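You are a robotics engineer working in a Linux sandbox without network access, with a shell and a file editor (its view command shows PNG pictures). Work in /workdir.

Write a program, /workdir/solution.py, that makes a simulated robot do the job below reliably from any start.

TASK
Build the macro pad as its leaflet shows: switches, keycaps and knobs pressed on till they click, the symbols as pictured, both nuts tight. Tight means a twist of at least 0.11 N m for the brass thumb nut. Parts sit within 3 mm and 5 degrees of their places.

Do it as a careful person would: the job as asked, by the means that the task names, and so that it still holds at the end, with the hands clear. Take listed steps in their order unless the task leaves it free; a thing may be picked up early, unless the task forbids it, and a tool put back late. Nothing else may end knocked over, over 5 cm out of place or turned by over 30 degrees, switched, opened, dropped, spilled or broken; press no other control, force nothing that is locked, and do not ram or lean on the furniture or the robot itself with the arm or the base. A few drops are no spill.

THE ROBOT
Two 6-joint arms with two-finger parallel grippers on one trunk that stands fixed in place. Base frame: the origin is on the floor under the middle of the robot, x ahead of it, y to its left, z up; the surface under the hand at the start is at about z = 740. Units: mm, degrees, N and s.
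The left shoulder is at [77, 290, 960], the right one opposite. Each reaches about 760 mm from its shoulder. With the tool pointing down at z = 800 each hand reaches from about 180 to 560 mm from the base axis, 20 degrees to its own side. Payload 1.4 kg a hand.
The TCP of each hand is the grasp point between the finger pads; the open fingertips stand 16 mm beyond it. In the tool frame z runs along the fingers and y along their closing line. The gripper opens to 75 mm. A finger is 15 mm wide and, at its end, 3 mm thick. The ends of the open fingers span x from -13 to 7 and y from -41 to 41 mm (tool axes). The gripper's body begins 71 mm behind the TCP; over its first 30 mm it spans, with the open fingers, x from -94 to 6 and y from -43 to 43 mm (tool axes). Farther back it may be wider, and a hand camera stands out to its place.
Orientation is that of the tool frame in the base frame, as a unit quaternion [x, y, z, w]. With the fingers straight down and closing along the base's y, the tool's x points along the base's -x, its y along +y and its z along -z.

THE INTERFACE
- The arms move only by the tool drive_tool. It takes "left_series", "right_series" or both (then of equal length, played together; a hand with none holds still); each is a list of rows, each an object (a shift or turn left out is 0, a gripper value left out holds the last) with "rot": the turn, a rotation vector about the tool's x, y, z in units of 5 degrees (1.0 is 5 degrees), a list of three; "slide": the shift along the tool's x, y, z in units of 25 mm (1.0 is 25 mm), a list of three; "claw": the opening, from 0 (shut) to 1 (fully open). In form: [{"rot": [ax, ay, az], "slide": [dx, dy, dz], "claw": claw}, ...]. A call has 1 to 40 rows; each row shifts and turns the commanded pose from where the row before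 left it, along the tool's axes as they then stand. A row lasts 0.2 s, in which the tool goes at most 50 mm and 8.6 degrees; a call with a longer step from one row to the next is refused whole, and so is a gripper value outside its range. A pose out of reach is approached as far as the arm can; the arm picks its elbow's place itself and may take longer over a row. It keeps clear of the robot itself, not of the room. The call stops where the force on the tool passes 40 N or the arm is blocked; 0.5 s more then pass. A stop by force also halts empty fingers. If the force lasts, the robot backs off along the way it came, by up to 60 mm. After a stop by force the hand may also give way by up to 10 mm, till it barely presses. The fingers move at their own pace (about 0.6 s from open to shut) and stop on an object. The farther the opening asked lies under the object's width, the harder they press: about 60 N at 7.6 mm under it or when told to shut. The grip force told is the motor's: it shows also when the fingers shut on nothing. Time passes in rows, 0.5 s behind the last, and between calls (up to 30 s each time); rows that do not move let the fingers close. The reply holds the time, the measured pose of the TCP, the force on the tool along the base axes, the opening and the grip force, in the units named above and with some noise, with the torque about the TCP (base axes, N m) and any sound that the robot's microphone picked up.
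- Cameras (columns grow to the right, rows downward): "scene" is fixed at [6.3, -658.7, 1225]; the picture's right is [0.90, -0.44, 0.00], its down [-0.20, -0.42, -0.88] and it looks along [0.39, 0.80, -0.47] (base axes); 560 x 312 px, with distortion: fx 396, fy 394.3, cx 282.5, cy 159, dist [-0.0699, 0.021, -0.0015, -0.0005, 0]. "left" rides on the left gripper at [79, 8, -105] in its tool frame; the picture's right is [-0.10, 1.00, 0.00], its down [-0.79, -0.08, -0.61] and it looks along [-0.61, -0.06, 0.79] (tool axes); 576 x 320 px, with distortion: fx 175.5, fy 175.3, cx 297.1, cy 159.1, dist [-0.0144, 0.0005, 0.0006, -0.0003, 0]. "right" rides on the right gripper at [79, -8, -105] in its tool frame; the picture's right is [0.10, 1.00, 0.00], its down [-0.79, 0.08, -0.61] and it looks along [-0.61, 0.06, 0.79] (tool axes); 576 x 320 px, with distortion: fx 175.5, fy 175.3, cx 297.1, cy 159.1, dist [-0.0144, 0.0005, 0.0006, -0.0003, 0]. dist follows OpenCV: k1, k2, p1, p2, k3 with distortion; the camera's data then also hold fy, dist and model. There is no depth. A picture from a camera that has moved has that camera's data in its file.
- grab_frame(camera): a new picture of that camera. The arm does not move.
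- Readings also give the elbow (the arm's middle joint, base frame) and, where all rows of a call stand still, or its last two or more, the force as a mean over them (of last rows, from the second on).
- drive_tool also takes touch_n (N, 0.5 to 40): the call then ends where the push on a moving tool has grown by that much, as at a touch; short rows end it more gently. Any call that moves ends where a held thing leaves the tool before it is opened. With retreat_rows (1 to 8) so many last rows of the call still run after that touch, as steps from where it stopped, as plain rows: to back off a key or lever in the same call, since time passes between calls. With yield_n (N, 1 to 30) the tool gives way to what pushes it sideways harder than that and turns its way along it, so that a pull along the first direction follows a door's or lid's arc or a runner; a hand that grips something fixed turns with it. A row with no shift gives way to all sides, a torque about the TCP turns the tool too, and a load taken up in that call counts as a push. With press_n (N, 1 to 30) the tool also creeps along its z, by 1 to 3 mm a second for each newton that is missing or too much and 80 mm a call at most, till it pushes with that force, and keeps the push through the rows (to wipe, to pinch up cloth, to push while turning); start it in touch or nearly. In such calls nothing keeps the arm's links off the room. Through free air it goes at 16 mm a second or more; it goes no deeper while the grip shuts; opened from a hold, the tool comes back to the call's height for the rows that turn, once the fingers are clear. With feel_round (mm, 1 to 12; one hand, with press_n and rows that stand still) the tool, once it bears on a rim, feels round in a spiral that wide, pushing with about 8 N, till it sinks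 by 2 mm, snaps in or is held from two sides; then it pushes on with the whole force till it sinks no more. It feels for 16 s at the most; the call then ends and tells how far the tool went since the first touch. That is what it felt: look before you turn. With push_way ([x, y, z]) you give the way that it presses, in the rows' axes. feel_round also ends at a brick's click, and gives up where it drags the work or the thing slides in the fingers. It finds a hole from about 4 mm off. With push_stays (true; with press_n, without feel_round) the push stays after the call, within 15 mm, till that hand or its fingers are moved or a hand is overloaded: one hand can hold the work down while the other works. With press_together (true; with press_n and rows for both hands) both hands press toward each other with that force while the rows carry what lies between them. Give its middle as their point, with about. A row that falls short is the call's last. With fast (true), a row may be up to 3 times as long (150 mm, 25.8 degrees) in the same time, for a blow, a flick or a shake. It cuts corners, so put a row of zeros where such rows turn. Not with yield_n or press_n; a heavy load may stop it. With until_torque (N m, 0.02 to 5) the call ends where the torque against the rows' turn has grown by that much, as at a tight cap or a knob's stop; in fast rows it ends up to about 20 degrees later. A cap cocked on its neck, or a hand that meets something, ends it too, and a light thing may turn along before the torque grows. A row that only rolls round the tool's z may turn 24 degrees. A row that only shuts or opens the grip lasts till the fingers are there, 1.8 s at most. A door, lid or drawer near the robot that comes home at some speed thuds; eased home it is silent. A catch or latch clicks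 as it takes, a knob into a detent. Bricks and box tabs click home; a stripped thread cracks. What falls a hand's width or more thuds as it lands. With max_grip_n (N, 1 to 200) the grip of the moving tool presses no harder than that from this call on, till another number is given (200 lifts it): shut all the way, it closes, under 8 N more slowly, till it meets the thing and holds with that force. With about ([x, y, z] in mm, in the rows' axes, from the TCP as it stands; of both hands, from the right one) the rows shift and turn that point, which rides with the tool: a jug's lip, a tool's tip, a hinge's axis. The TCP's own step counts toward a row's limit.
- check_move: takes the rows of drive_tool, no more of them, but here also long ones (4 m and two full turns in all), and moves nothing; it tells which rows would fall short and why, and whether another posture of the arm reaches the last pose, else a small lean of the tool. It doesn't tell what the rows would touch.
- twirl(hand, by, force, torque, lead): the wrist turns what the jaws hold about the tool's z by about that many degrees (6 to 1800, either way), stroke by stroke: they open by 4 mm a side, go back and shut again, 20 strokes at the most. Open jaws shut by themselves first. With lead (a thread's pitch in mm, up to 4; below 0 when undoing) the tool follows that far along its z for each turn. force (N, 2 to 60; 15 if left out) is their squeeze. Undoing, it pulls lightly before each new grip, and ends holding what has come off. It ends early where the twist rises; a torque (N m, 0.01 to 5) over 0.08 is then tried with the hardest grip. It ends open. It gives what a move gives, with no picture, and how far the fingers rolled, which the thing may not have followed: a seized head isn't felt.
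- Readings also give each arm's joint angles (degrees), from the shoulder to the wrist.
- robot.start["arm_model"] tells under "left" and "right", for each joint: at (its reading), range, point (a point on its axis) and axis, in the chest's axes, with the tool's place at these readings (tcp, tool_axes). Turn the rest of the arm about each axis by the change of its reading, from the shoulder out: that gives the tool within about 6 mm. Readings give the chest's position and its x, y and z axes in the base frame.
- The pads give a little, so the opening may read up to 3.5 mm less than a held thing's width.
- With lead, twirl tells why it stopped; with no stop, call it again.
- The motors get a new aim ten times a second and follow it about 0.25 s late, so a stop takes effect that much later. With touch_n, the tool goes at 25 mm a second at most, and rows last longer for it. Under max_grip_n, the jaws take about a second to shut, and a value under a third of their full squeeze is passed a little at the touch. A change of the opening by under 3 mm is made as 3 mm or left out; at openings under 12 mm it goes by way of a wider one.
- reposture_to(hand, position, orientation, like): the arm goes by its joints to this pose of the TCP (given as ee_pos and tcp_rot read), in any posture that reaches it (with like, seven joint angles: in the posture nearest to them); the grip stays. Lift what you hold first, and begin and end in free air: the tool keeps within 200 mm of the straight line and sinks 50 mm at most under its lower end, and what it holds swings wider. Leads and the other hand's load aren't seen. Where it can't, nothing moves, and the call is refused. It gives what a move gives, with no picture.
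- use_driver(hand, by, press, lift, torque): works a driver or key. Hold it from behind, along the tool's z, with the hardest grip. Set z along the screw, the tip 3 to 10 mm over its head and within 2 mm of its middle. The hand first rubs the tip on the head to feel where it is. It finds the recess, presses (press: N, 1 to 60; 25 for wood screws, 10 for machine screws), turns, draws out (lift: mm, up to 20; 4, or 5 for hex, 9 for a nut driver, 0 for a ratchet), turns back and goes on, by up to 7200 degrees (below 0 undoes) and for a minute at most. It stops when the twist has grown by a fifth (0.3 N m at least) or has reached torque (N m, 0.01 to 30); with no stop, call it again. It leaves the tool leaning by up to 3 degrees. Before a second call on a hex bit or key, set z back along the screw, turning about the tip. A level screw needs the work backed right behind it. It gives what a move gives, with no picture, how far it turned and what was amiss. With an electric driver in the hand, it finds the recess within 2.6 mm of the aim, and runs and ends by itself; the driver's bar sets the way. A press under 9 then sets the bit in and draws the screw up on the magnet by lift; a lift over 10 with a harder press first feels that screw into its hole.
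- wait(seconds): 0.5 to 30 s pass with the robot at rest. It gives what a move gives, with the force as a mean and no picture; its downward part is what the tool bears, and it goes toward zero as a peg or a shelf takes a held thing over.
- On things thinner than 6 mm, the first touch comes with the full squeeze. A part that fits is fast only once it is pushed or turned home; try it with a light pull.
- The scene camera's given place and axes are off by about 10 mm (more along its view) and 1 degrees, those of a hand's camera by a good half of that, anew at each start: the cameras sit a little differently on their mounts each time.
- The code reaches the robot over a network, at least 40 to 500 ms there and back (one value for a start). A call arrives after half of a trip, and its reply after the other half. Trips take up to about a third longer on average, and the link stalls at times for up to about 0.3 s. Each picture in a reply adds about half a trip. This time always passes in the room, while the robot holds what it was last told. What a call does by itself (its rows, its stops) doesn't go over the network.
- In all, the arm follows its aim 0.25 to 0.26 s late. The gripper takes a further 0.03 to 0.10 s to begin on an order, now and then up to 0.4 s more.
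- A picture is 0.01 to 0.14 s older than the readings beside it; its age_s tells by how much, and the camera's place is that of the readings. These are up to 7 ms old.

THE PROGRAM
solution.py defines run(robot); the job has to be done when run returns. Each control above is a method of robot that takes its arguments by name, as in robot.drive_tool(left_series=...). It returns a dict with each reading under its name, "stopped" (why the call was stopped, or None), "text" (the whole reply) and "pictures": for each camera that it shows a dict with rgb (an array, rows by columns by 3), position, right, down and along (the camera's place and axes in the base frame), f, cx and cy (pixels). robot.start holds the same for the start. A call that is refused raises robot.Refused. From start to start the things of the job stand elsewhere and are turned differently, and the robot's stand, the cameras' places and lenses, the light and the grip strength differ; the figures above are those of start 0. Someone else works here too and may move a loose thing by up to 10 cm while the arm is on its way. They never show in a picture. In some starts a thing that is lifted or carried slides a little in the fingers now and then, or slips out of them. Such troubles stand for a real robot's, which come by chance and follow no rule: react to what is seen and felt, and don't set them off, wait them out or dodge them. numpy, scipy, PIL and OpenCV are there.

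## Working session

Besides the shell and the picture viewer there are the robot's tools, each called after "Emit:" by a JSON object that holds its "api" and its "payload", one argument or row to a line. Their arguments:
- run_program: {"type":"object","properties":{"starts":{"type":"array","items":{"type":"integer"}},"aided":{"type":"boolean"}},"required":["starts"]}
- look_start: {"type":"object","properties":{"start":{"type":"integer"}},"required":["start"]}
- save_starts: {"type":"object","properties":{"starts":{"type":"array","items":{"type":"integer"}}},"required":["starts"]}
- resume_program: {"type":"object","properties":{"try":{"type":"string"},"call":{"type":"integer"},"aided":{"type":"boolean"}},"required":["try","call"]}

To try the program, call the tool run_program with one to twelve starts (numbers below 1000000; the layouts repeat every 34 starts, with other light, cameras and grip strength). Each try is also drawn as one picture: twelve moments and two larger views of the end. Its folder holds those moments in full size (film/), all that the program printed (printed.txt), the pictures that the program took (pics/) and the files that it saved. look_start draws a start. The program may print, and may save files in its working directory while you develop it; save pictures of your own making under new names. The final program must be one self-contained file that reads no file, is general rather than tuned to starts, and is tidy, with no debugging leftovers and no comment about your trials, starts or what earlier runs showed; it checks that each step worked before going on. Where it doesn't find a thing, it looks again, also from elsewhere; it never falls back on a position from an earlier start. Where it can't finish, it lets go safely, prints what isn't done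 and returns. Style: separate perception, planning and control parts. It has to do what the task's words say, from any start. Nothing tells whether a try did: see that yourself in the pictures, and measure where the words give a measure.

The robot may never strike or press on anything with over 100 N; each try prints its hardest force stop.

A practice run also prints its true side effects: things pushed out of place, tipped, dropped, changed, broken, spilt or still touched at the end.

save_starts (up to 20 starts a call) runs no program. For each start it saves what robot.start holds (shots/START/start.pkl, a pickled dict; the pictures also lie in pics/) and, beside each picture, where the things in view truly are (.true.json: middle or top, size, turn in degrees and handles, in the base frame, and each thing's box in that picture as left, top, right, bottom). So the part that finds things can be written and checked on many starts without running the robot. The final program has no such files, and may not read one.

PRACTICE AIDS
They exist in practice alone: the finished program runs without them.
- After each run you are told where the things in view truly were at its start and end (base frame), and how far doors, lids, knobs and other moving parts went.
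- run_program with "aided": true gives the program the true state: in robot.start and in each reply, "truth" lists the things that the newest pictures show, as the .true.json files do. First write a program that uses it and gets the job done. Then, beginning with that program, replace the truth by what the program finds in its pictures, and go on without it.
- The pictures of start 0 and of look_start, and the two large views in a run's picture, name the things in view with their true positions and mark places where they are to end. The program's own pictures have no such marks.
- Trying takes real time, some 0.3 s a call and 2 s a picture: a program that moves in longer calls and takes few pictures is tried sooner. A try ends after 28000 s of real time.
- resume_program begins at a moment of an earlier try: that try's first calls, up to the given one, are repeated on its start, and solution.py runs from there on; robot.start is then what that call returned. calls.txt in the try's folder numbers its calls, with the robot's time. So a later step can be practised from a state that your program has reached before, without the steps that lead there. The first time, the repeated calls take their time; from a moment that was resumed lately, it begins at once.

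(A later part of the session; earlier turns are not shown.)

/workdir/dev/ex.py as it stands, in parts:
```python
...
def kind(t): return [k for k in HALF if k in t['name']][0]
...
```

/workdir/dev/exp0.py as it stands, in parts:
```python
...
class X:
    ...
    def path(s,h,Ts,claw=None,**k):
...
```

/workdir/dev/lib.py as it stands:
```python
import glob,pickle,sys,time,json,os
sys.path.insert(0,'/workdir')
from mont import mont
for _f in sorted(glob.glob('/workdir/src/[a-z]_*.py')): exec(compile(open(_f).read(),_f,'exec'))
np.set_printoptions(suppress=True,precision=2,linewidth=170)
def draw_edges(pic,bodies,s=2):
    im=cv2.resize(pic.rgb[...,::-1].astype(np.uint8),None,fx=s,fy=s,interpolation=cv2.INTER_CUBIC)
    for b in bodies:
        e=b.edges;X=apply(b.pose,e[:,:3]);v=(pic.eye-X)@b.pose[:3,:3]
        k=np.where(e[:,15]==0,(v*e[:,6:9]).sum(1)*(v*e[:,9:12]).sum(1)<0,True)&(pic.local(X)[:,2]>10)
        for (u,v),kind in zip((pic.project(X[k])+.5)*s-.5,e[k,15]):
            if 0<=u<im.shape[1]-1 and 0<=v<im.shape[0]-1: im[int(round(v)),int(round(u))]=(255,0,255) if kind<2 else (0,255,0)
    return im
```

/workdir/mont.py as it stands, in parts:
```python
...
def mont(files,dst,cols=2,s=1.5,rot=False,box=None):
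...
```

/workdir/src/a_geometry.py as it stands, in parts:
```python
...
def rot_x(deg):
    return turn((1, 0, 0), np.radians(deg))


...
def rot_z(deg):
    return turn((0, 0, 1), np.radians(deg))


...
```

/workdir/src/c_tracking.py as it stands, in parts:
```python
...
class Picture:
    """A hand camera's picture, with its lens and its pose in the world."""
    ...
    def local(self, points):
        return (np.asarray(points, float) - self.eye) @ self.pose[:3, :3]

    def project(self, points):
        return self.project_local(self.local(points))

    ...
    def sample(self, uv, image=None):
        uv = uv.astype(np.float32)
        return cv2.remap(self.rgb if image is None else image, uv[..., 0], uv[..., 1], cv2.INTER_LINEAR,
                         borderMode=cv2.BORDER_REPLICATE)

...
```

Emit:
{"api": "run_program", "payload": {
  "starts": [7,10,26,2,13,31,8,20,5,18],
  "aided": true
}}

```text
start 7: the program ran to its end; ended at 299 s after 131 calls; force stops 0; side effects: none; picture: runs/018_start7/film.png
truly, at the start (base frame, mm): wooden top frame middle [365.0, -20.0, 765.0], turned -90.0 degrees; key switch middle [488.0, 343.0, 748.0], turned 126.0 degrees; key switch middle [581.0, 228.0, 748.0], turned 118.0 degrees; key switch middle [436.0, 344.0, 748.0], turned 28.0 degrees; key switch middle [440.0, 299.0, 748.0], turned 149.0 degrees; key switch middle [357.0, 324.0, 747.0], turned 12.0 degrees; brass thumb nut middle [555.0, 15.0, 748.0], turned -90.0 degrees; brass thumb nut middle [563.0, 180.0, 747.0], turned -178.0 degrees; white keycap middle [563.0, -219.0, 749.0], turned -146.0 degrees; green keycap middle [275.0, -7.0, 746.0], turned -4.0 degrees; red keycap middle [390.0, -336.0, 749.0], turned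 86.0 degrees; blue keycap middle [614.0, -285.0, 746.0], turned -152.0 degrees; yellow keycap middle [515.0, -386.0, 746.0], turned -44.0 degrees; encoder knob middle [592.0, -151.0, 748.0], turned 168.0 degrees; encoder knob middle [494.0, -337.0, 748.0], turned -130.0 degrees; macro pad board middle [425.0, -20.0, 751.0], turned -90.0 degrees
truly, at the end (base frame, mm): wooden top frame middle [365.0, -20.0, 765.0], turned -90.0 degrees; key switch middle [488.0, 343.0, 748.0], turned 126.0 degrees; key switch middle [581.0, 228.0, 748.0], turned 118.0 degrees; key switch middle [436.0, 344.0, 748.0], turned 28.0 degrees; key switch middle [440.0, 299.0, 748.0], turned 149.0 degrees; brass thumb nut middle [555.0, 15.0, 748.0], turned -90.0 degrees; brass thumb nut middle [563.0, 180.0, 747.0], turned -178.0 degrees; white keycap middle [563.0, -219.0, 749.0], turned -146.0 degrees; green keycap middle [275.0, -7.0, 746.0], turned -4.0 degrees; red keycap middle [390.0, -336.0, 749.0], turned 86.0 degrees; blue keycap middle [614.0, -285.0, 746.0], turned -152.0 degrees; yellow keycap middle [515.0, -386.0, 746.0], turned -44.0 degrees; encoder knob middle [494.0, -337.0, 748.0], turned -130.0 degrees; macro pad case middle [480.0, -20.0, 770.0], turned -90.0 degrees; macro pad board middle [425.0, -20.0, 751.0], turned -90.0 degrees; macro pad leaflet middle [748.0, -16.0, 873.0], turned -94.0 degrees
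green keycap the right arm was stopped: out of reach
58 lost [] cpu 6.7523663990000005

start 10: the program ran to its end; ended at 303 s after 134 calls; force stops 0; side effects: none; picture: runs/018_start10/film.png
truly, at the start (base frame, mm): wooden top frame middle [415.0, 30.0, 765.0], turned -90.0 degrees; key switch middle [583.0, 193.0, 760.0], turned -54.0 degrees; key switch middle [366.0, 75.0, 760.0], turned 88.0 degrees; key switch middle [440.0, 191.0, 760.0], turned -152.0 degrees; key switch middle [364.0, 278.0, 760.0], turned 161.0 degrees; key switch middle [447.0, 293.0, 760.0], turned 47.0 degrees; brass thumb nut middle [313.0, -77.0, 747.0], turned -118.0 degrees; brass thumb nut middle [392.0, 361.0, 747.0], turned 23.0 degrees; white keycap middle [333.0, -154.0, 746.0], turned 114.0 degrees; green keycap middle [593.0, -28.0, 758.0], turned 56.0 degrees; red keycap middle [428.0, -296.0, 746.0], turned -73.0 degrees; blue keycap middle [321.0, -331.0, 746.0], turned -2.0 degrees; yellow keycap middle [602.0, -224.0, 753.0], turned -55.0 degrees; encoder knob middle [471.0, -20.0, 760.0], turned -23.0 degrees; encoder knob middle [314.0, -236.0, 748.0], turned -105.0 degrees; macro pad board middle [475.0, 30.0, 751.0], turned -90.0 degrees
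truly, at the end (base frame, mm): wooden top frame middle [415.0, 30.0, 765.0], turned -90.0 degrees; key switch middle [583.0, 193.0, 760.0], turned -54.0 degrees; key switch middle [366.0, 75.0, 760.0], turned 88.0 degrees; key switch middle [440.0, 191.0, 760.0], turned -152.0 degrees; key switch middle [364.0, 278.0, 760.0], turned 161.0 degrees; key switch middle [447.0, 293.0, 760.0], turned 47.0 degrees; brass thumb nut middle [313.0, -77.0, 747.0], turned -118.0 degrees; brass thumb nut middle [392.0, 361.0, 747.0], turned 23.0 degrees; white keycap middle [333.0, -154.0, 746.0], turned 114.0 degrees; red keycap middle [428.0, -296.0, 746.0], turned -73.0 degrees; blue keycap middle [321.0, -331.0, 746.0], turned -2.0 degrees; yellow keycap middle [602.0, -224.0, 753.0], turned -55.0 degrees; encoder knob middle [314.0, -236.0, 748.0], turned -105.0 degrees; macro pad board middle [475.0, 30.0, 751.0], turned -90.0 degrees; macro pad case middle [530.0, 30.0, 770.0], turned -90.0 degrees
60 lost [] cpu 7.341291642

start 26: the program ran to its end; ended at 338 s after 136 calls; force stops 0; side effects: none; picture: runs/018_start26/film.png
truly, at the start (base frame, mm): wooden top frame middle [365.0, -70.0, 765.0], turned -90.0 degrees; key switch middle [530.0, 135.0, 760.0], turned -179.0 degrees; key switch middle [437.0, 256.0, 748.0], turned 173.0 degrees; key switch middle [576.0, 220.0, 748.0], turned 89.0 degrees; key switch middle [374.0, 270.0, 748.0], turned -165.0 degrees; key switch middle [281.0, 5.0, 747.0], turned -85.0 degrees; brass thumb nut middle [291.0, -82.0, 748.0], turned 93.0 degrees; brass thumb nut middle [276.0, 160.0, 747.0], turned 87.0 degrees; white keycap middle [552.0, -89.0, 754.0], turned -56.0 degrees;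 green keycap middle [266.0, -223.0, 746.0], turned -13.0 degrees; red keycap middle [283.0, -401.0, 746.0], turned 95.0 degrees; blue keycap middle [417.0, -388.0, 749.0], turned 107.0 degrees; yellow keycap middle [357.0, -285.0, 758.0], turned -158.0 degrees; encoder knob middle [281.0, 39.0, 748.0], turned 43.0 degrees; encoder knob middle [448.0, -317.0, 760.0], turned 22.0 degrees; macro pad board middle [425.0, -70.0, 751.0], turned -90.0 degrees
truly, at the end (base frame, mm): wooden top frame middle [365.0, -70.0, 765.0], turned -90.0 degrees; key switch middle [530.0, 135.0, 760.0], turned -179.0 degrees; key switch middle [437.0, 256.0, 748.0], turned 173.0 degrees; key switch middle [374.0, 270.0, 748.0], turned -165.0 degrees; key switch middle [281.0, 5.0, 747.0], turned -85.0 degrees; brass thumb nut middle [291.0, -82.0, 748.0], turned 93.0 degrees; brass thumb nut middle [276.0, 160.0, 747.0], turned 87.0 degrees; red keycap middle [283.0, -401.0, 746.0], turned 95.0 degrees; blue keycap middle [417.0, -388.0, 749.0], turned 107.0 degrees; yellow keycap middle [357.0, -285.0, 758.0], turned -158.0 degrees; encoder knob middle [281.0, 39.0, 748.0], turned 43.0 degrees; encoder knob middle [448.0, -317.0, 760.0], turned 22.0 degrees; macro pad case middle [480.0, -70.0, 770.0], turned -90.0 degrees; macro pad board middle [425.0, -70.0, 751.0], turned -90.0 degrees; macro pad leaflet middle [751.0, -48.0, 873.0], turned -90.0 degrees
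key switch the left arm was stopped: out of reach
encoder knob the left arm was stopped: out of reach
60 lost [] cpu 7.040795189

start 2: the program ran to its end; ended at 341 s after 127 calls; force stops 0; side effects: none; picture: runs/018_start2/film.png
truly, at the start (base frame, mm): wooden top frame middle [365.0, -120.0, 765.0], turned -90.0 degrees; key switch middle [554.0, 155.0, 748.0], turned 178.0 degrees; key switch middle [415.0, 42.0, 760.0], turned 57.0 degrees; key switch middle [598.0, -158.0, 748.0], turned -117.0 degrees; key switch middle [363.0, 57.0, 760.0], turned -73.0 degrees; key switch middle [408.0, 177.0, 760.0], turned 150.0 degrees; brass thumb nut middle [287.0, -194.0, 747.0], turned 84.0 degrees; brass thumb nut middle [586.0, 70.0, 747.0], turned -65.0 degrees; white keycap middle [265.0, -101.0, 746.0], turned -113.0 degrees; green keycap middle [427.0, -308.0, 758.0], turned -116.0 degrees; red keycap middle [628.0, -379.0, 746.0], turned 160.0 degrees; blue keycap middle [481.0, -447.0, 746.0], turned 39.0 degrees; yellow keycap middle [282.0, -420.0, 746.0], turned -120.0 degrees; encoder knob middle [295.0, -281.0, 751.0], turned -88.0 degrees; encoder knob middle [447.0, -350.0, 760.0], turned -11.0 degrees; macro pad board middle [425.0, -120.0, 751.0], turned -90.0 degrees
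truly, at the end (base frame, mm): wooden top frame middle [365.0, -120.0, 765.0], turned -90.0 degrees; key switch middle [554.0, 155.0, 748.0], turned 178.0 degrees; key switch middle [415.0, 42.0, 760.0], turned 57.0 degrees; key switch middle [363.0, 57.0, 760.0], turned -73.0 degrees; key switch middle [408.0, 177.0, 760.0], turned 150.0 degrees; brass thumb nut middle [287.0, -194.0, 747.0], turned 84.0 degrees; brass thumb nut middle [586.0, 70.0, 747.0], turned -65.0 degrees; white keycap middle [265.0, -101.0, 746.0], turned -113.0 degrees; green keycap middle [427.0, -308.0, 758.0], turned -116.0 degrees; red keycap middle [628.0, -379.0, 746.0], turned 160.0 degrees; blue keycap middle [481.0, -447.0, 746.0], turned 39.0 degrees; yellow keycap middle [282.0, -420.0, 746.0], turned -120.0 degrees; encoder knob middle [295.0, -281.0, 751.0], turned -88.0 degrees; encoder knob middle [447.0, -350.0, 760.0], turned -11.0 degrees; macro pad case middle [480.0, -120.0, 770.0], turned -90.0 degrees; macro pad board middle [425.0, -120.0, 751.0], turned -90.0 degrees
white keycap the right arm was stopped: out of reach
56 lost [] cpu 6.892094977999999

start 13: the program ran to its end; ended at 341 s after 130 calls; force stops 0; side effects: none; picture: runs/018_start13/film.png
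truly, at the start (base frame, mm): wooden top frame middle [365.0, 30.0, 765.0], turned -90.0 degrees; key switch middle [388.0, 362.0, 748.0], turned 78.0 degrees; key switch middle [599.0, 205.0, 748.0], turned 121.0 degrees; key switch middle [376.0, 382.0, 748.0], turned 86.0 degrees; key switch middle [548.0, 357.0, 748.0], turned -125.0 degrees; key switch middle [483.0, 290.0, 760.0], turned -153.0 degrees; brass thumb nut middle [579.0, 79.0, 747.0], turned 54.0 degrees; brass thumb nut middle [423.0, 347.0, 747.0], turned 25.0 degrees; white keycap middle [590.0, 7.0, 746.0], turned -19.0 degrees; green keycap middle [298.0, 2.0, 754.0], turned -64.0 degrees; red keycap middle [264.0, -232.0, 746.0], turned -111.0 degrees; blue keycap middle [485.0, -243.0, 758.0], turned -167.0 degrees; yellow keycap middle [576.0, -254.0, 746.0], turned -156.0 degrees; encoder knob middle [475.0, -168.0, 760.0], turned -151.0 degrees; encoder knob middle [352.0, -268.0, 760.0], turned 8.0 degrees; macro pad board middle [425.0, 30.0, 751.0], turned -90.0 degrees
truly, at the end (base frame, mm): wooden top frame middle [365.0, 30.0, 765.0], turned -90.0 degrees; key switch middle [388.0, 362.0, 748.0], turned 78.0 degrees; key switch middle [599.0, 205.0, 748.0], turned 121.0 degrees; key switch middle [376.0, 382.0, 748.0], turned 86.0 degrees; green keycap middle [298.0, 2.0, 754.0], turned -64.0 degrees; red keycap middle [264.0, -232.0, 746.0], turned -111.0 degrees; blue keycap middle [485.0, -243.0, 758.0], turned -167.0 degrees; yellow keycap middle [576.0, -254.0, 746.0], turned -156.0 degrees; encoder knob middle [475.0, -168.0, 760.0], turned -151.0 degrees; encoder knob middle [352.0, -268.0, 760.0], turned 8.0 degrees; macro pad board middle [425.0, 30.0, 751.0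], turned -90.0 degrees; macro pad case middle [480.0, 30.0, 770.0], turned -90.0 degrees
58 lost [] cpu 6.62885677

start 31: the program ran to its end; ended at 290 s after 128 calls; force stops 0; side effects: none; picture: runs/018_start31/film.png
truly, at the start (base frame, mm): wooden top frame middle [315.0, 30.0, 765.0], turned -90.0 degrees; key switch middle [397.0, 351.0, 748.0], turned -9.0 degrees; key switch middle [500.0, 346.0, 748.0], turned -167.0 degrees; key switch middle [377.0, 384.0, 748.0], turned 140.0 degrees; key switch middle [427.0, 220.0, 760.0], turned 37.0 degrees; key switch middle [485.0, 397.0, 748.0], turned -98.0 degrees; brass thumb nut middle [516.0, 36.0, 747.0], turned -38.0 degrees; brass thumb nut middle [244.0, 312.0, 747.0], turned -48.0 degrees; white keycap middle [576.0, 62.0, 746.0], turned -138.0 degrees; green keycap middle [543.0, -64.0, 746.0], turned 51.0 degrees; red keycap middle [292.0, -315.0, 746.0], turned -177.0 degrees; blue keycap middle [352.0, -189.0, 758.0], turned -172.0 degrees; yellow keycap middle [521.0, -310.0, 746.0], turned 31.0 degrees; encoder knob middle [506.0, 84.0, 748.0], turned 13.0 degrees; encoder knob middle [449.0, -289.0, 751.0], turned 3.0 degrees; macro pad board middle [375.0, 30.0, 751.0], turned -90.0 degrees
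truly, at the end (base frame, mm): wooden top frame middle [315.0, 30.0, 765.0], turned -90.0 degrees; key switch middle [397.0, 351.0, 748.0], turned -9.0 degrees; key switch middle [500.0, 346.0, 748.0], turned -167.0 degrees; key switch middle [377.0, 384.0, 748.0], turned 140.0 degrees; key switch middle [485.0, 397.0, 748.0], turned -98.0 degrees; brass thumb nut middle [516.0, 36.0, 747.0], turned -38.0 degrees; brass thumb nut middle [234.0, 384.0, 747.0], turned -32.0 degrees; white keycap middle [576.0, 62.0, 746.0], turned -138.0 degrees; green keycap middle [543.0, -64.0, 746.0], turned 51.0 degrees; red keycap middle [292.0, -315.0, 746.0], turned -177.0 degrees; blue keycap middle [352.0, -189.0, 758.0], turned -172.0 degrees; yellow keycap middle [521.0, -310.0, 746.0], turned 31.0 degrees; encoder knob middle [506.0, 84.0, 748.0], turned 13.0 degrees; encoder knob middle [449.0, -289.0, 751.0], turned 3.0 degrees; macro pad case middle [430.0, 30.0, 770.0], turned -90.0 degrees; macro pad board middle [375.0, 30.0, 751.0], turned -90.0 degrees
survey (-150, 330, 0) the left arm was stopped: out of reach
brass thumb nut the left arm was stopped: out of reach
brass thumb nut the left arm was stopped: out of reach
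survey (-150, -330, 0) the right arm was stopped: out of reach
55 lost ['close'] cpu 6.671261267

start 8: the program ran to its end; ended at 288 s after 130 calls; force stops 0; side effects: none; picture: runs/018_start8/film.png
truly, at the start (base frame, mm): wooden top frame middle [365.0, -70.0, 765.0], turned -90.0 degrees; key switch middle [313.0, 168.0, 760.0], turned 35.0 degrees; key switch middle [581.0, 245.0, 748.0], turned -59.0 degrees; key switch middle [307.0, 216.0, 760.0], turned 109.0 degrees; key switch middle [288.0, 49.0, 748.0], turned -21.0 degrees; key switch middle [557.0, 8.0, 748.0], turned 7.0 degrees; brass thumb nut middle [418.0, 264.0, 747.0], turned -155.0 degrees; brass thumb nut middle [583.0, 138.0, 747.0], turned -56.0 degrees; white keycap middle [392.0, -280.0, 758.0], turned 144.0 degrees; green keycap middle [597.0, -99.0, 746.0], turned 15.0 degrees; red keycap middle [552.0, -349.0, 754.0], turned -115.0 degrees; blue keycap middle [297.0, -399.0, 746.0], turned -67.0 degrees; yellow keycap middle [474.0, -323.0, 758.0], turned -22.0 degrees; encoder knob middle [284.0, -32.0, 751.0], turned 100.0 degrees; encoder knob middle [524.0, -416.0, 748.0], turned -21.0 degrees; macro pad board middle [425.0, -70.0, 751.0], turned -90.0 degrees
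truly, at the end (base frame, mm): wooden top frame middle [365.0, -70.0, 765.0], turned -90.0 degrees; key switch middle [313.0, 168.0, 760.0], turned 35.0 degrees; key switch middle [581.0, 245.0, 748.0], turned -59.0 degrees; key switch middle [307.0, 216.0, 760.0], turned 109.0 degrees; key switch middle [288.0, 49.0, 748.0], turned -21.0 degrees; key switch middle [557.0, 8.0, 748.0], turned 7.0 degrees; brass thumb nut middle [418.0, 264.0, 747.0], turned -155.0 degrees; brass thumb nut middle [583.0, 138.0, 747.0], turned -56.0 degrees; white keycap middle [392.0, -280.0, 758.0], turned 144.0 degrees; green keycap middle [597.0, -99.0, 746.0], turned 15.0 degrees; red keycap middle [552.0, -349.0, 754.0], turned -115.0 degrees; blue keycap middle [297.0, -399.0, 746.0], turned -67.0 degrees; yellow keycap middle [474.0, -323.0, 758.0], turned -22.0 degrees; encoder knob middle [284.0, -32.0, 751.0], turned 100.0 degrees; encoder knob middle [524.0, -416.0, 748.0], turned -21.0 degrees; macro pad case middle [480.0, -70.0, 770.0], turned -90.0 degrees
58 lost [] cpu 7.046504637

start 20: the program ran to its end; ended at 339 s after 130 calls; force stops 0; side effects: none; picture: runs/018_start20/film.png
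truly, at the start (base frame, mm): wooden top frame middle [315.0, 30.0, 765.0], turned -90.0 degrees; key switch middle [273.0, 253.0, 760.0], turned -69.0 degrees; key switch middle [222.0, 68.0, 747.0], turned -57.0 degrees; key switch middle [528.0, 281.0, 748.0], turned -46.0 degrees; key switch middle [232.0, 224.0, 748.0], turned -88.0 degrees; key switch middle [525.0, 221.0, 748.0], turned 105.0 degrees; brass thumb nut middle [484.0, 7.0, 759.0], turned -14.0 degrees; brass thumb nut middle [436.0, 369.0, 747.0], turned 179.0 degrees; white keycap middle [540.0, 101.0, 746.0], turned 142.0 degrees; green keycap middle [519.0, 105.0, 749.0], turned 62.0 degrees; red keycap middle [528.0, -241.0, 746.0], turned -39.0 degrees; blue keycap middle [417.0, -243.0, 758.0], turned -73.0 degrees; yellow keycap middle [513.0, -325.0, 746.0], turned 163.0 degrees; encoder knob middle [368.0, -159.0, 760.0], turned 28.0 degrees; encoder knob middle [450.0, -298.0, 748.0], turned 26.0 degrees; macro pad board middle [375.0, 30.0, 751.0], turned -90.0 degrees
truly, at the end (base frame, mm): wooden top frame middle [315.0, 30.0, 765.0], turned -90.0 degrees; key switch middle [273.0, 253.0, 760.0], turned -69.0 degrees; key switch middle [222.0, 68.0, 747.0], turned -57.0 degrees; key switch middle [528.0, 281.0, 748.0], turned -46.0 degrees; key switch middle [232.0, 224.0, 748.0], turned -88.0 degrees; key switch middle [525.0, 221.0, 748.0], turned 105.0 degrees; brass thumb nut middle [484.0, 7.0, 759.0], turned -14.0 degrees; brass thumb nut middle [436.0, 369.0, 747.0], turned 179.0 degrees; white keycap middle [540.0, 101.0, 746.0], turned 142.0 degrees; green keycap middle [519.0, 105.0, 749.0], turned 62.0 degrees; red keycap middle [528.0, -241.0, 746.0], turned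 -39.0 degrees; blue keycap middle [417.0, -243.0, 758.0], turned -73.0 degrees; yellow keycap middle [513.0, -325.0, 746.0], turned 163.0 degrees; encoder knob middle [368.0, -159.0, 760.0], turned 28.0 degrees; encoder knob middle [450.0, -298.0, 748.0], turned 26.0 degrees; macro pad case middle [430.0, 30.0, 770.0], turned -90.0 degrees
survey (-150, 330, 0) the left arm was stopped: out of reach
key switch the left arm was stopped: out of reach
key switch the left arm was stopped: out of reach
key switch the left arm was stopped: out of reach
key switch the left arm was stopped: out of reach
survey (-150, -330, 0) the right arm was stopped: out of reach
55 lost ['close'] cpu 6.81935751

start 5: the program ran to its end; ended at 297 s after 119 calls; force stops 0; side effects: none; picture: runs/018_start5/film.png
truly, at the start (base frame, mm): wooden top frame middle [315.0, 80.0, 765.0], turned -90.0 degrees; key switch middle [516.0, 91.0, 748.0], turned 136.0 degrees; key switch middle [249.0, 404.0, 748.0], turned 141.0 degrees; key switch middle [236.0, 159.0, 748.0], turned 167.0 degrees; key switch middle [465.0, 305.0, 762.0], turned -121.0 degrees; key switch middle [420.0, 397.0, 748.0], turned 33.0 degrees; brass thumb nut middle [457.0, 429.0, 747.0], turned 116.0 degrees; brass thumb nut middle [275.0, 321.0, 759.0], turned 29.0 degrees; white keycap middle [220.0, 17.0, 746.0], turned 14.0 degrees; green keycap middle [211.0, -48.0, 746.0], turned -105.0 degrees; red keycap middle [626.0, -166.0, 746.0], turned -59.0 degrees; blue keycap middle [585.0, -156.0, 746.0], turned -26.0 degrees; yellow keycap middle [345.0, -180.0, 758.0], turned 101.0 degrees; encoder knob middle [520.0, -68.0, 748.0], turned -23.0 degrees; encoder knob middle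 [293.0, -268.0, 748.0], turned 122.0 degrees; macro pad board middle [375.0, 80.0, 751.0], turned -90.0 degrees
truly, at the end (base frame, mm): wooden top frame middle [315.0, 80.0, 765.0], turned -90.0 degrees; key switch middle [249.0, 404.0, 748.0], turned 141.0 degrees; key switch middle [236.0, 159.0, 748.0], turned 167.0 degrees; key switch middle [465.0, 305.0, 762.0], turned -121.0 degrees; key switch middle [420.0, 397.0, 748.0], turned 33.0 degrees; brass thumb nut middle [457.0, 429.0, 747.0], turned 116.0 degrees; brass thumb nut middle [275.0, 321.0, 759.0], turned 29.0 degrees; white keycap middle [220.0, 17.0, 746.0], turned 14.0 degrees; green keycap middle [211.0, -48.0, 746.0], turned -105.0 degrees; red keycap middle [626.0, -166.0, 746.0], turned -59.0 degrees; blue keycap middle [585.0, -156.0, 746.0], turned -26.0 degrees; yellow keycap middle [345.0, -180.0, 758.0], turned 101.0 degrees; encoder knob middle [520.0, -68.0, 748.0], turned -23.0 degrees; encoder knob middle [293.0, -268.0, 748.0], turned 122.0 degrees; macro pad board middle [375.0, 80.0, 751.0], turned -90.0 degrees; macro pad case middle [430.0, 80.0, 770.0], turned -90.0 degrees
survey (-150, 200, 0) the left arm was stopped: out of reach
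key switch the left arm was stopped: out of reach
key switch the left arm was stopped: out of reach
white keycap the left arm was stopped: out of reach
white keycap the left arm was stopped: out of reach
green keycap the right arm was stopped: out of reach
green keycap the right arm was stopped: out of reach
49 lost [] cpu 6.350188045

start 18: the program ran to its end; ended at 299 s after 128 calls; force stops 0; side effects: none; picture: runs/018_start18/film.png
truly, at the start (base frame, mm): wooden top frame middle [465.0, -20.0, 765.0], turned -90.0 degrees; key switch middle [460.0, 303.0, 748.0], turned 58.0 degrees; key switch middle [527.0, 158.0, 760.0], turned -26.0 degrees; key switch middle [438.0, 236.0, 760.0], turned -95.0 degrees; key switch middle [380.0, 224.0, 748.0], turned 81.0 degrees; key switch middle [384.0, 81.0, 748.0], turned -32.0 degrees; brass thumb nut middle [514.0, 329.0, 747.0], turned -37.0 degrees; brass thumb nut middle [416.0, 148.0, 759.0], turned 155.0 degrees; white keycap middle [680.0, -55.0, 746.0], turned 49.0 degrees; green keycap middle [421.0, -212.0, 758.0], turned 61.0 degrees; red keycap middle [701.0, -306.0, 746.0], turned -43.0 degrees; blue keycap middle [609.0, -301.0, 758.0], turned 112.0 degrees; yellow keycap middle [537.0, -349.0, 746.0], turned -178.0 degrees; encoder knob middle [380.0, -85.0, 748.0], turned -65.0 degrees; encoder knob middle [384.0, -333.0, 748.0], turned 83.0 degrees
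truly, at the end (base frame, mm): wooden top frame middle [465.0, -20.0, 765.0], turned -90.0 degrees; key switch middle [460.0, 303.0, 748.0], turned 58.0 degrees; key switch middle [527.0, 158.0, 760.0], turned -26.0 degrees; key switch middle [438.0, 236.0, 760.0], turned -95.0 degrees; key switch middle [380.0, 224.0, 748.0], turned 81.0 degrees; key switch middle [384.0, 81.0, 748.0], turned -32.0 degrees; brass thumb nut middle [514.0, 329.0, 747.0], turned -37.0 degrees; brass thumb nut middle [416.0, 148.0, 759.0], turned 155.0 degrees; white keycap middle [680.0, -55.0, 746.0], turned 49.0 degrees; green keycap middle [421.0, -212.0, 758.0], turned 61.0 degrees; red keycap middle [701.0, -306.0, 746.0], turned -43.0 degrees; blue keycap middle [609.0, -301.0, 758.0], turned 112.0 degrees; yellow keycap middle [537.0, -349.0, 746.0], turned -178.0 degrees; encoder knob middle [380.0, -85.0, 748.0], turned -65.0 degrees; encoder knob middle [384.0, -333.0, 748.0], turned 83.0 degrees; macro pad board middle [525.0, -20.0, 751.0], turned -90.0 degrees
57 lost [] cpu 7.091135315
```

```bash
cd /workdir; cat > dev/data.py <<'E'
from ex import *
def load(s,run='018'):
    X=pickle.load(open(f'/workdir/runs/{run}_start{s}/data.pkl','rb'))
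    for d in X['D']: d['pic']=topic(d)
    return X
def topic(d):
    p=Picture.__new__(Picture);p.rgb=d['rgb'];p.height,p.width=p.rgb.shape[:2];p.K,p.dist,p.pose=d['K'],d['dist'],d['pose']
    p.hidden=np.unpackbits(d['hidden'])[:p.height*p.width].reshape(p.height,p.width);p.located=d['located'];return p
STARTS=[7,10,26,2,13,31,8,20,5,18]
E
cat > /tmp/t.py <<'E'
import sys; sys.path.insert(0,'/workdir/dev')
from data import *
ims=[]
for s in STARTS:
    X=load(s)
    Ls=[t for d in X['D'] for t in d['truth'] if 'leaf' in t['name']];print(s,X['origin'],Ls[0])
    L=Ls[0];R=rot_z(L['yaw'])@rot_x(-26+90)
    best=None
    d=[d for d in X['D'] if d['tag']=='leaflet'][0];p=d['pic']
    u,v=np.meshgrid(np.arange(-220,220,.75),np.arange(155,-155,-.75))
    P=L['p']+u[...,None]*R[:,0]+v[...,None]*R[:,1]
    ims.append(p.sample(p.project(P))[...,::-1])
mont(ims[:9],'v/a.png',3,1)
E
python3 /tmp/t.py
```

```text
7 [425. -20. 752.] {'name': 'macro pad leaflet', 'centre': [748.0, -16.0, 873.0], 'size': [420.0, 193.0, 265.0], 'yaw': -94.0, 'tilt': 0, 'foot_top_z': [740.0, 1005.0], 'p': array([323.,   4., 121.])}Traceback (most recent call last):
  File "/tmp/t.py", line 6, in <module>
    Ls=[t for d in X['D'] for t in d['truth'] if 'leaf' in t['name']];print(s,X['origin'],Ls[0])
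                                                                                          ~~^^^
IndexError: list index out of range
```

```bash
cd /workdir; cat > /tmp/t.py <<'E'
import sys; sys.path.insert(0,'/workdir/dev')
from data import *
ims=[]
for s in STARTS:
    X=load(s)
    Ls=[t for d in X['D'] for t in d['truth'] if 'leaf' in t['name']];print(s,X['origin'],Ls and (Ls[0]['p'],Ls[0]['yaw']))
    L=dict(p=np.array([325,0,121]),yaw=-90) if not Ls else Ls[0]
    R=rot_z(L['yaw'])@rot_x(-26+90)
    d=[d for d in X['D'] if d['tag']=='leaflet'][0];p=d['pic']
    u,v=np.meshgrid(np.arange(-220,220,.75),np.arange(155,-155,-.75))
    P=L['p']-[32,0,-2]+u[...,None]*R[:,0]+v[...,None]*R[:,1]
    ims.append(p.sample(p.project(P))[...,::-1])
mont(ims[:9],'v/a.png',3,1)
E
python3 /tmp/t.py
```

```text
7 [425. -20. 752.] (array([323.,   4., 121.]), -94.0)
10 [475.  30. 752.] []
26 [425. -70. 752.] []
2 [ 425. -120.  752.] (array([323.,  -7., 121.]), -85.0)
13 [425.  30. 752.] (array([311., -27., 121.]), -87.0)
31 [375.  30. 752.] (array([327.,  10., 121.]), -90.0)
8 [425. -70. 752.] []
20 [375.  30. 752.] []
5 [375.  80. 752.] []
18 [525. -20. 752.] (array([324., -28., 121.]), -91.0)
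```

View /workdir/v/a.png

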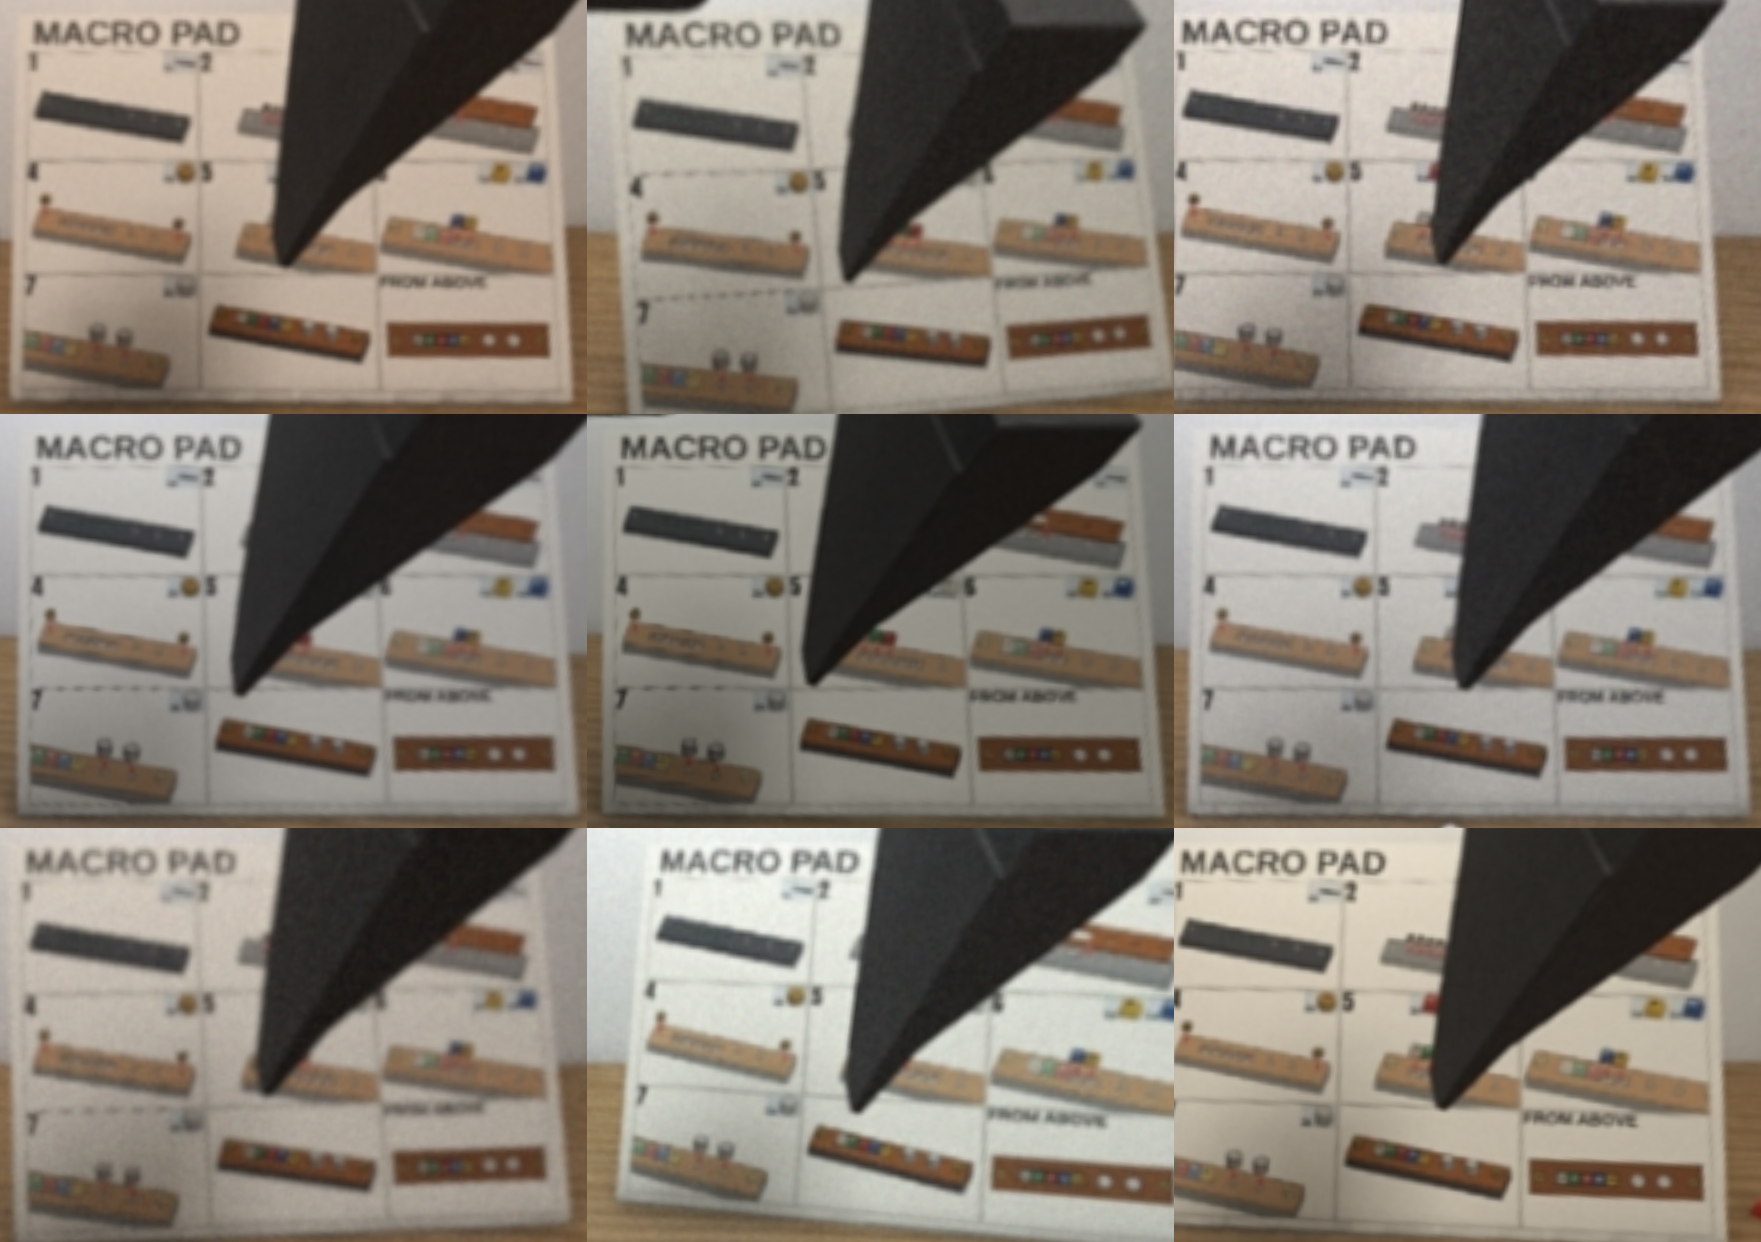

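```bash
cd /workdir; cat >> dev/data.py <<'E'
def crop(p,P,mm=17,size=150,label=''):
    uv=p.project(P);r=mm*p.K[0,0]/p.local(P)[2]
    u,v=np.meshgrid(np.linspace(-r,r,size)+uv[0],np.linspace(-r,r,size)+uv[1])
    im=cv2.remap(p.rgb.astype(np.uint8),u.astype(np.float32),v.astype(np.float32),cv2.INTER_CUBIC)[...,::-1].copy()
    im=np.clip(im*min(2.5,110/np.median(p.rgb)),0,255).astype(np.uint8)
    cv2.putText(im,label,(2,10),0,0.35,(255,0,255),1);return im
E
cat > /tmp/t.py <<'E'
import sys; sys.path.insert(0,'/workdir/dev')
from data import *
ims=[]
for s in STARTS:
    X=load(s)
    for d in X['D']:
        if d['tag']=='close' and d['part']['tilt']:
            t=d['part'];ims.append((kind(t),t['tilt'],crop(d['pic'],t['p'],label=f"{s} {t['name'][:9]} T{t['tilt']}")))
ims.sort(key=lambda x:x[:2]);print(len(ims))
mont([i[2] for i in ims],'v/a.png',11,1)
E
python3 /tmp/t.py
```

```text
64
```

View /workdir/v/a.png

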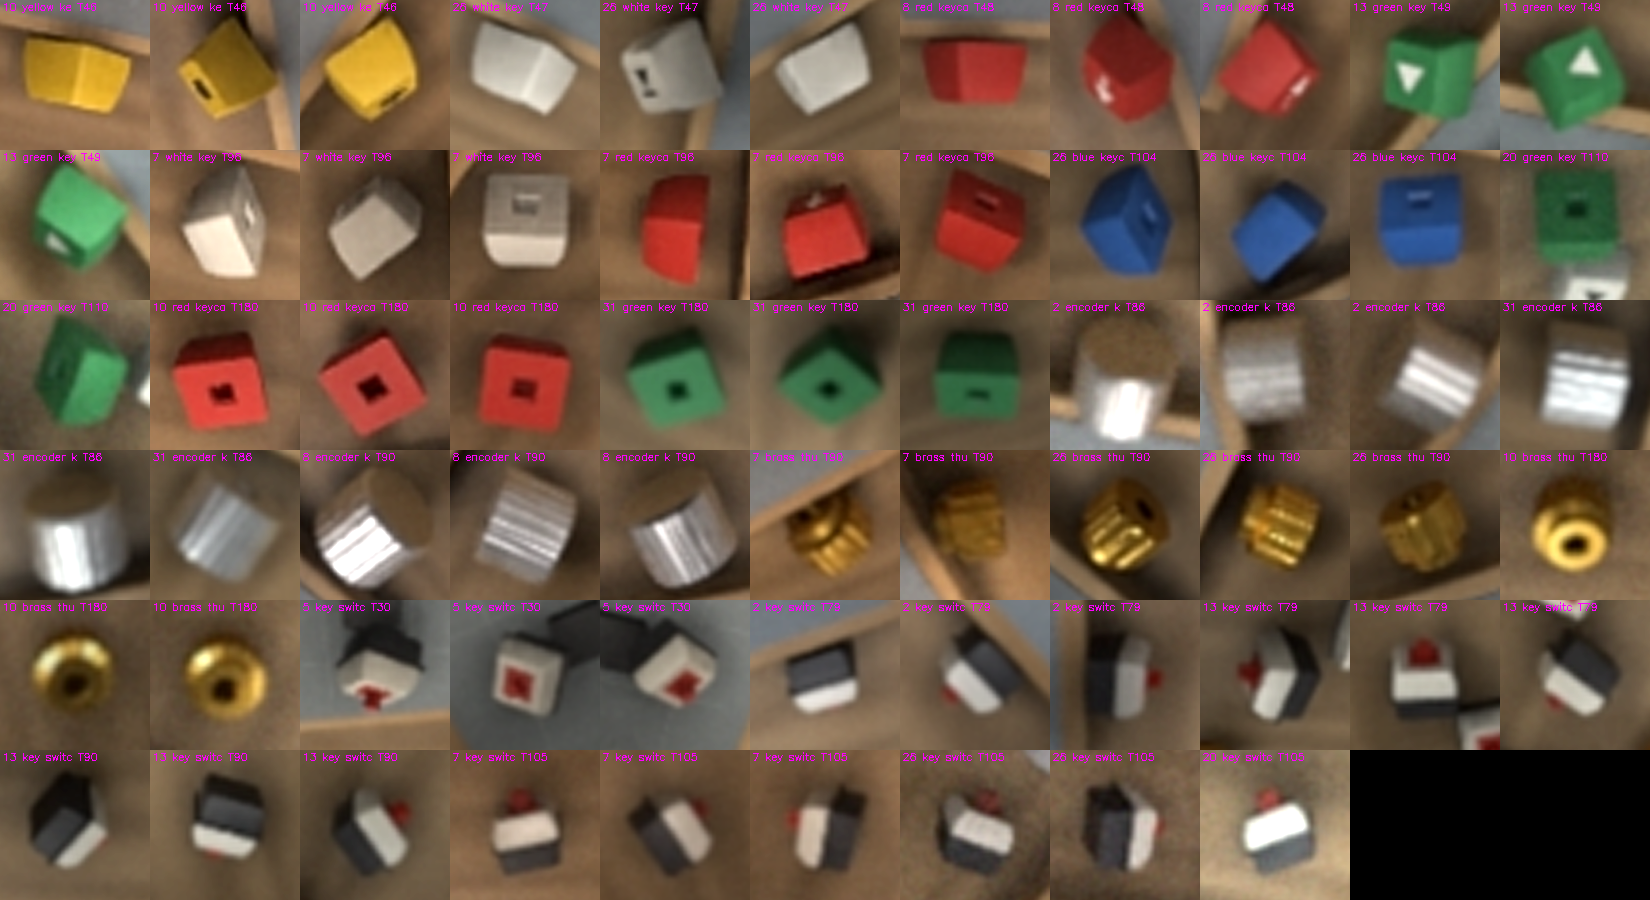

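```bash
cd /workdir; cat > /tmp/t.py <<'E'
import sys; sys.path.insert(0,'/workdir/dev')
from data import *
rows={}
for s in STARTS:
    X=load(s)
    for d in X['D']:
        if d['tag']=='close' and not d['part']['tilt']:
            t=d['part'];rows.setdefault(t['name'],[]).append(crop(d['pic'],t['p'],size=120,label=f"{s}"))
ims=[]
for k,v in rows.items():
    n=28 if ('knob' in k or 'nut' in k) else 14
    ims+=[v[i] for i in np.linspace(0,len(v)-1,n).astype(int)]
mont(ims,'v/a.png',14,1)
E
python3 /tmp/t.py
```

```text
(no output)
```

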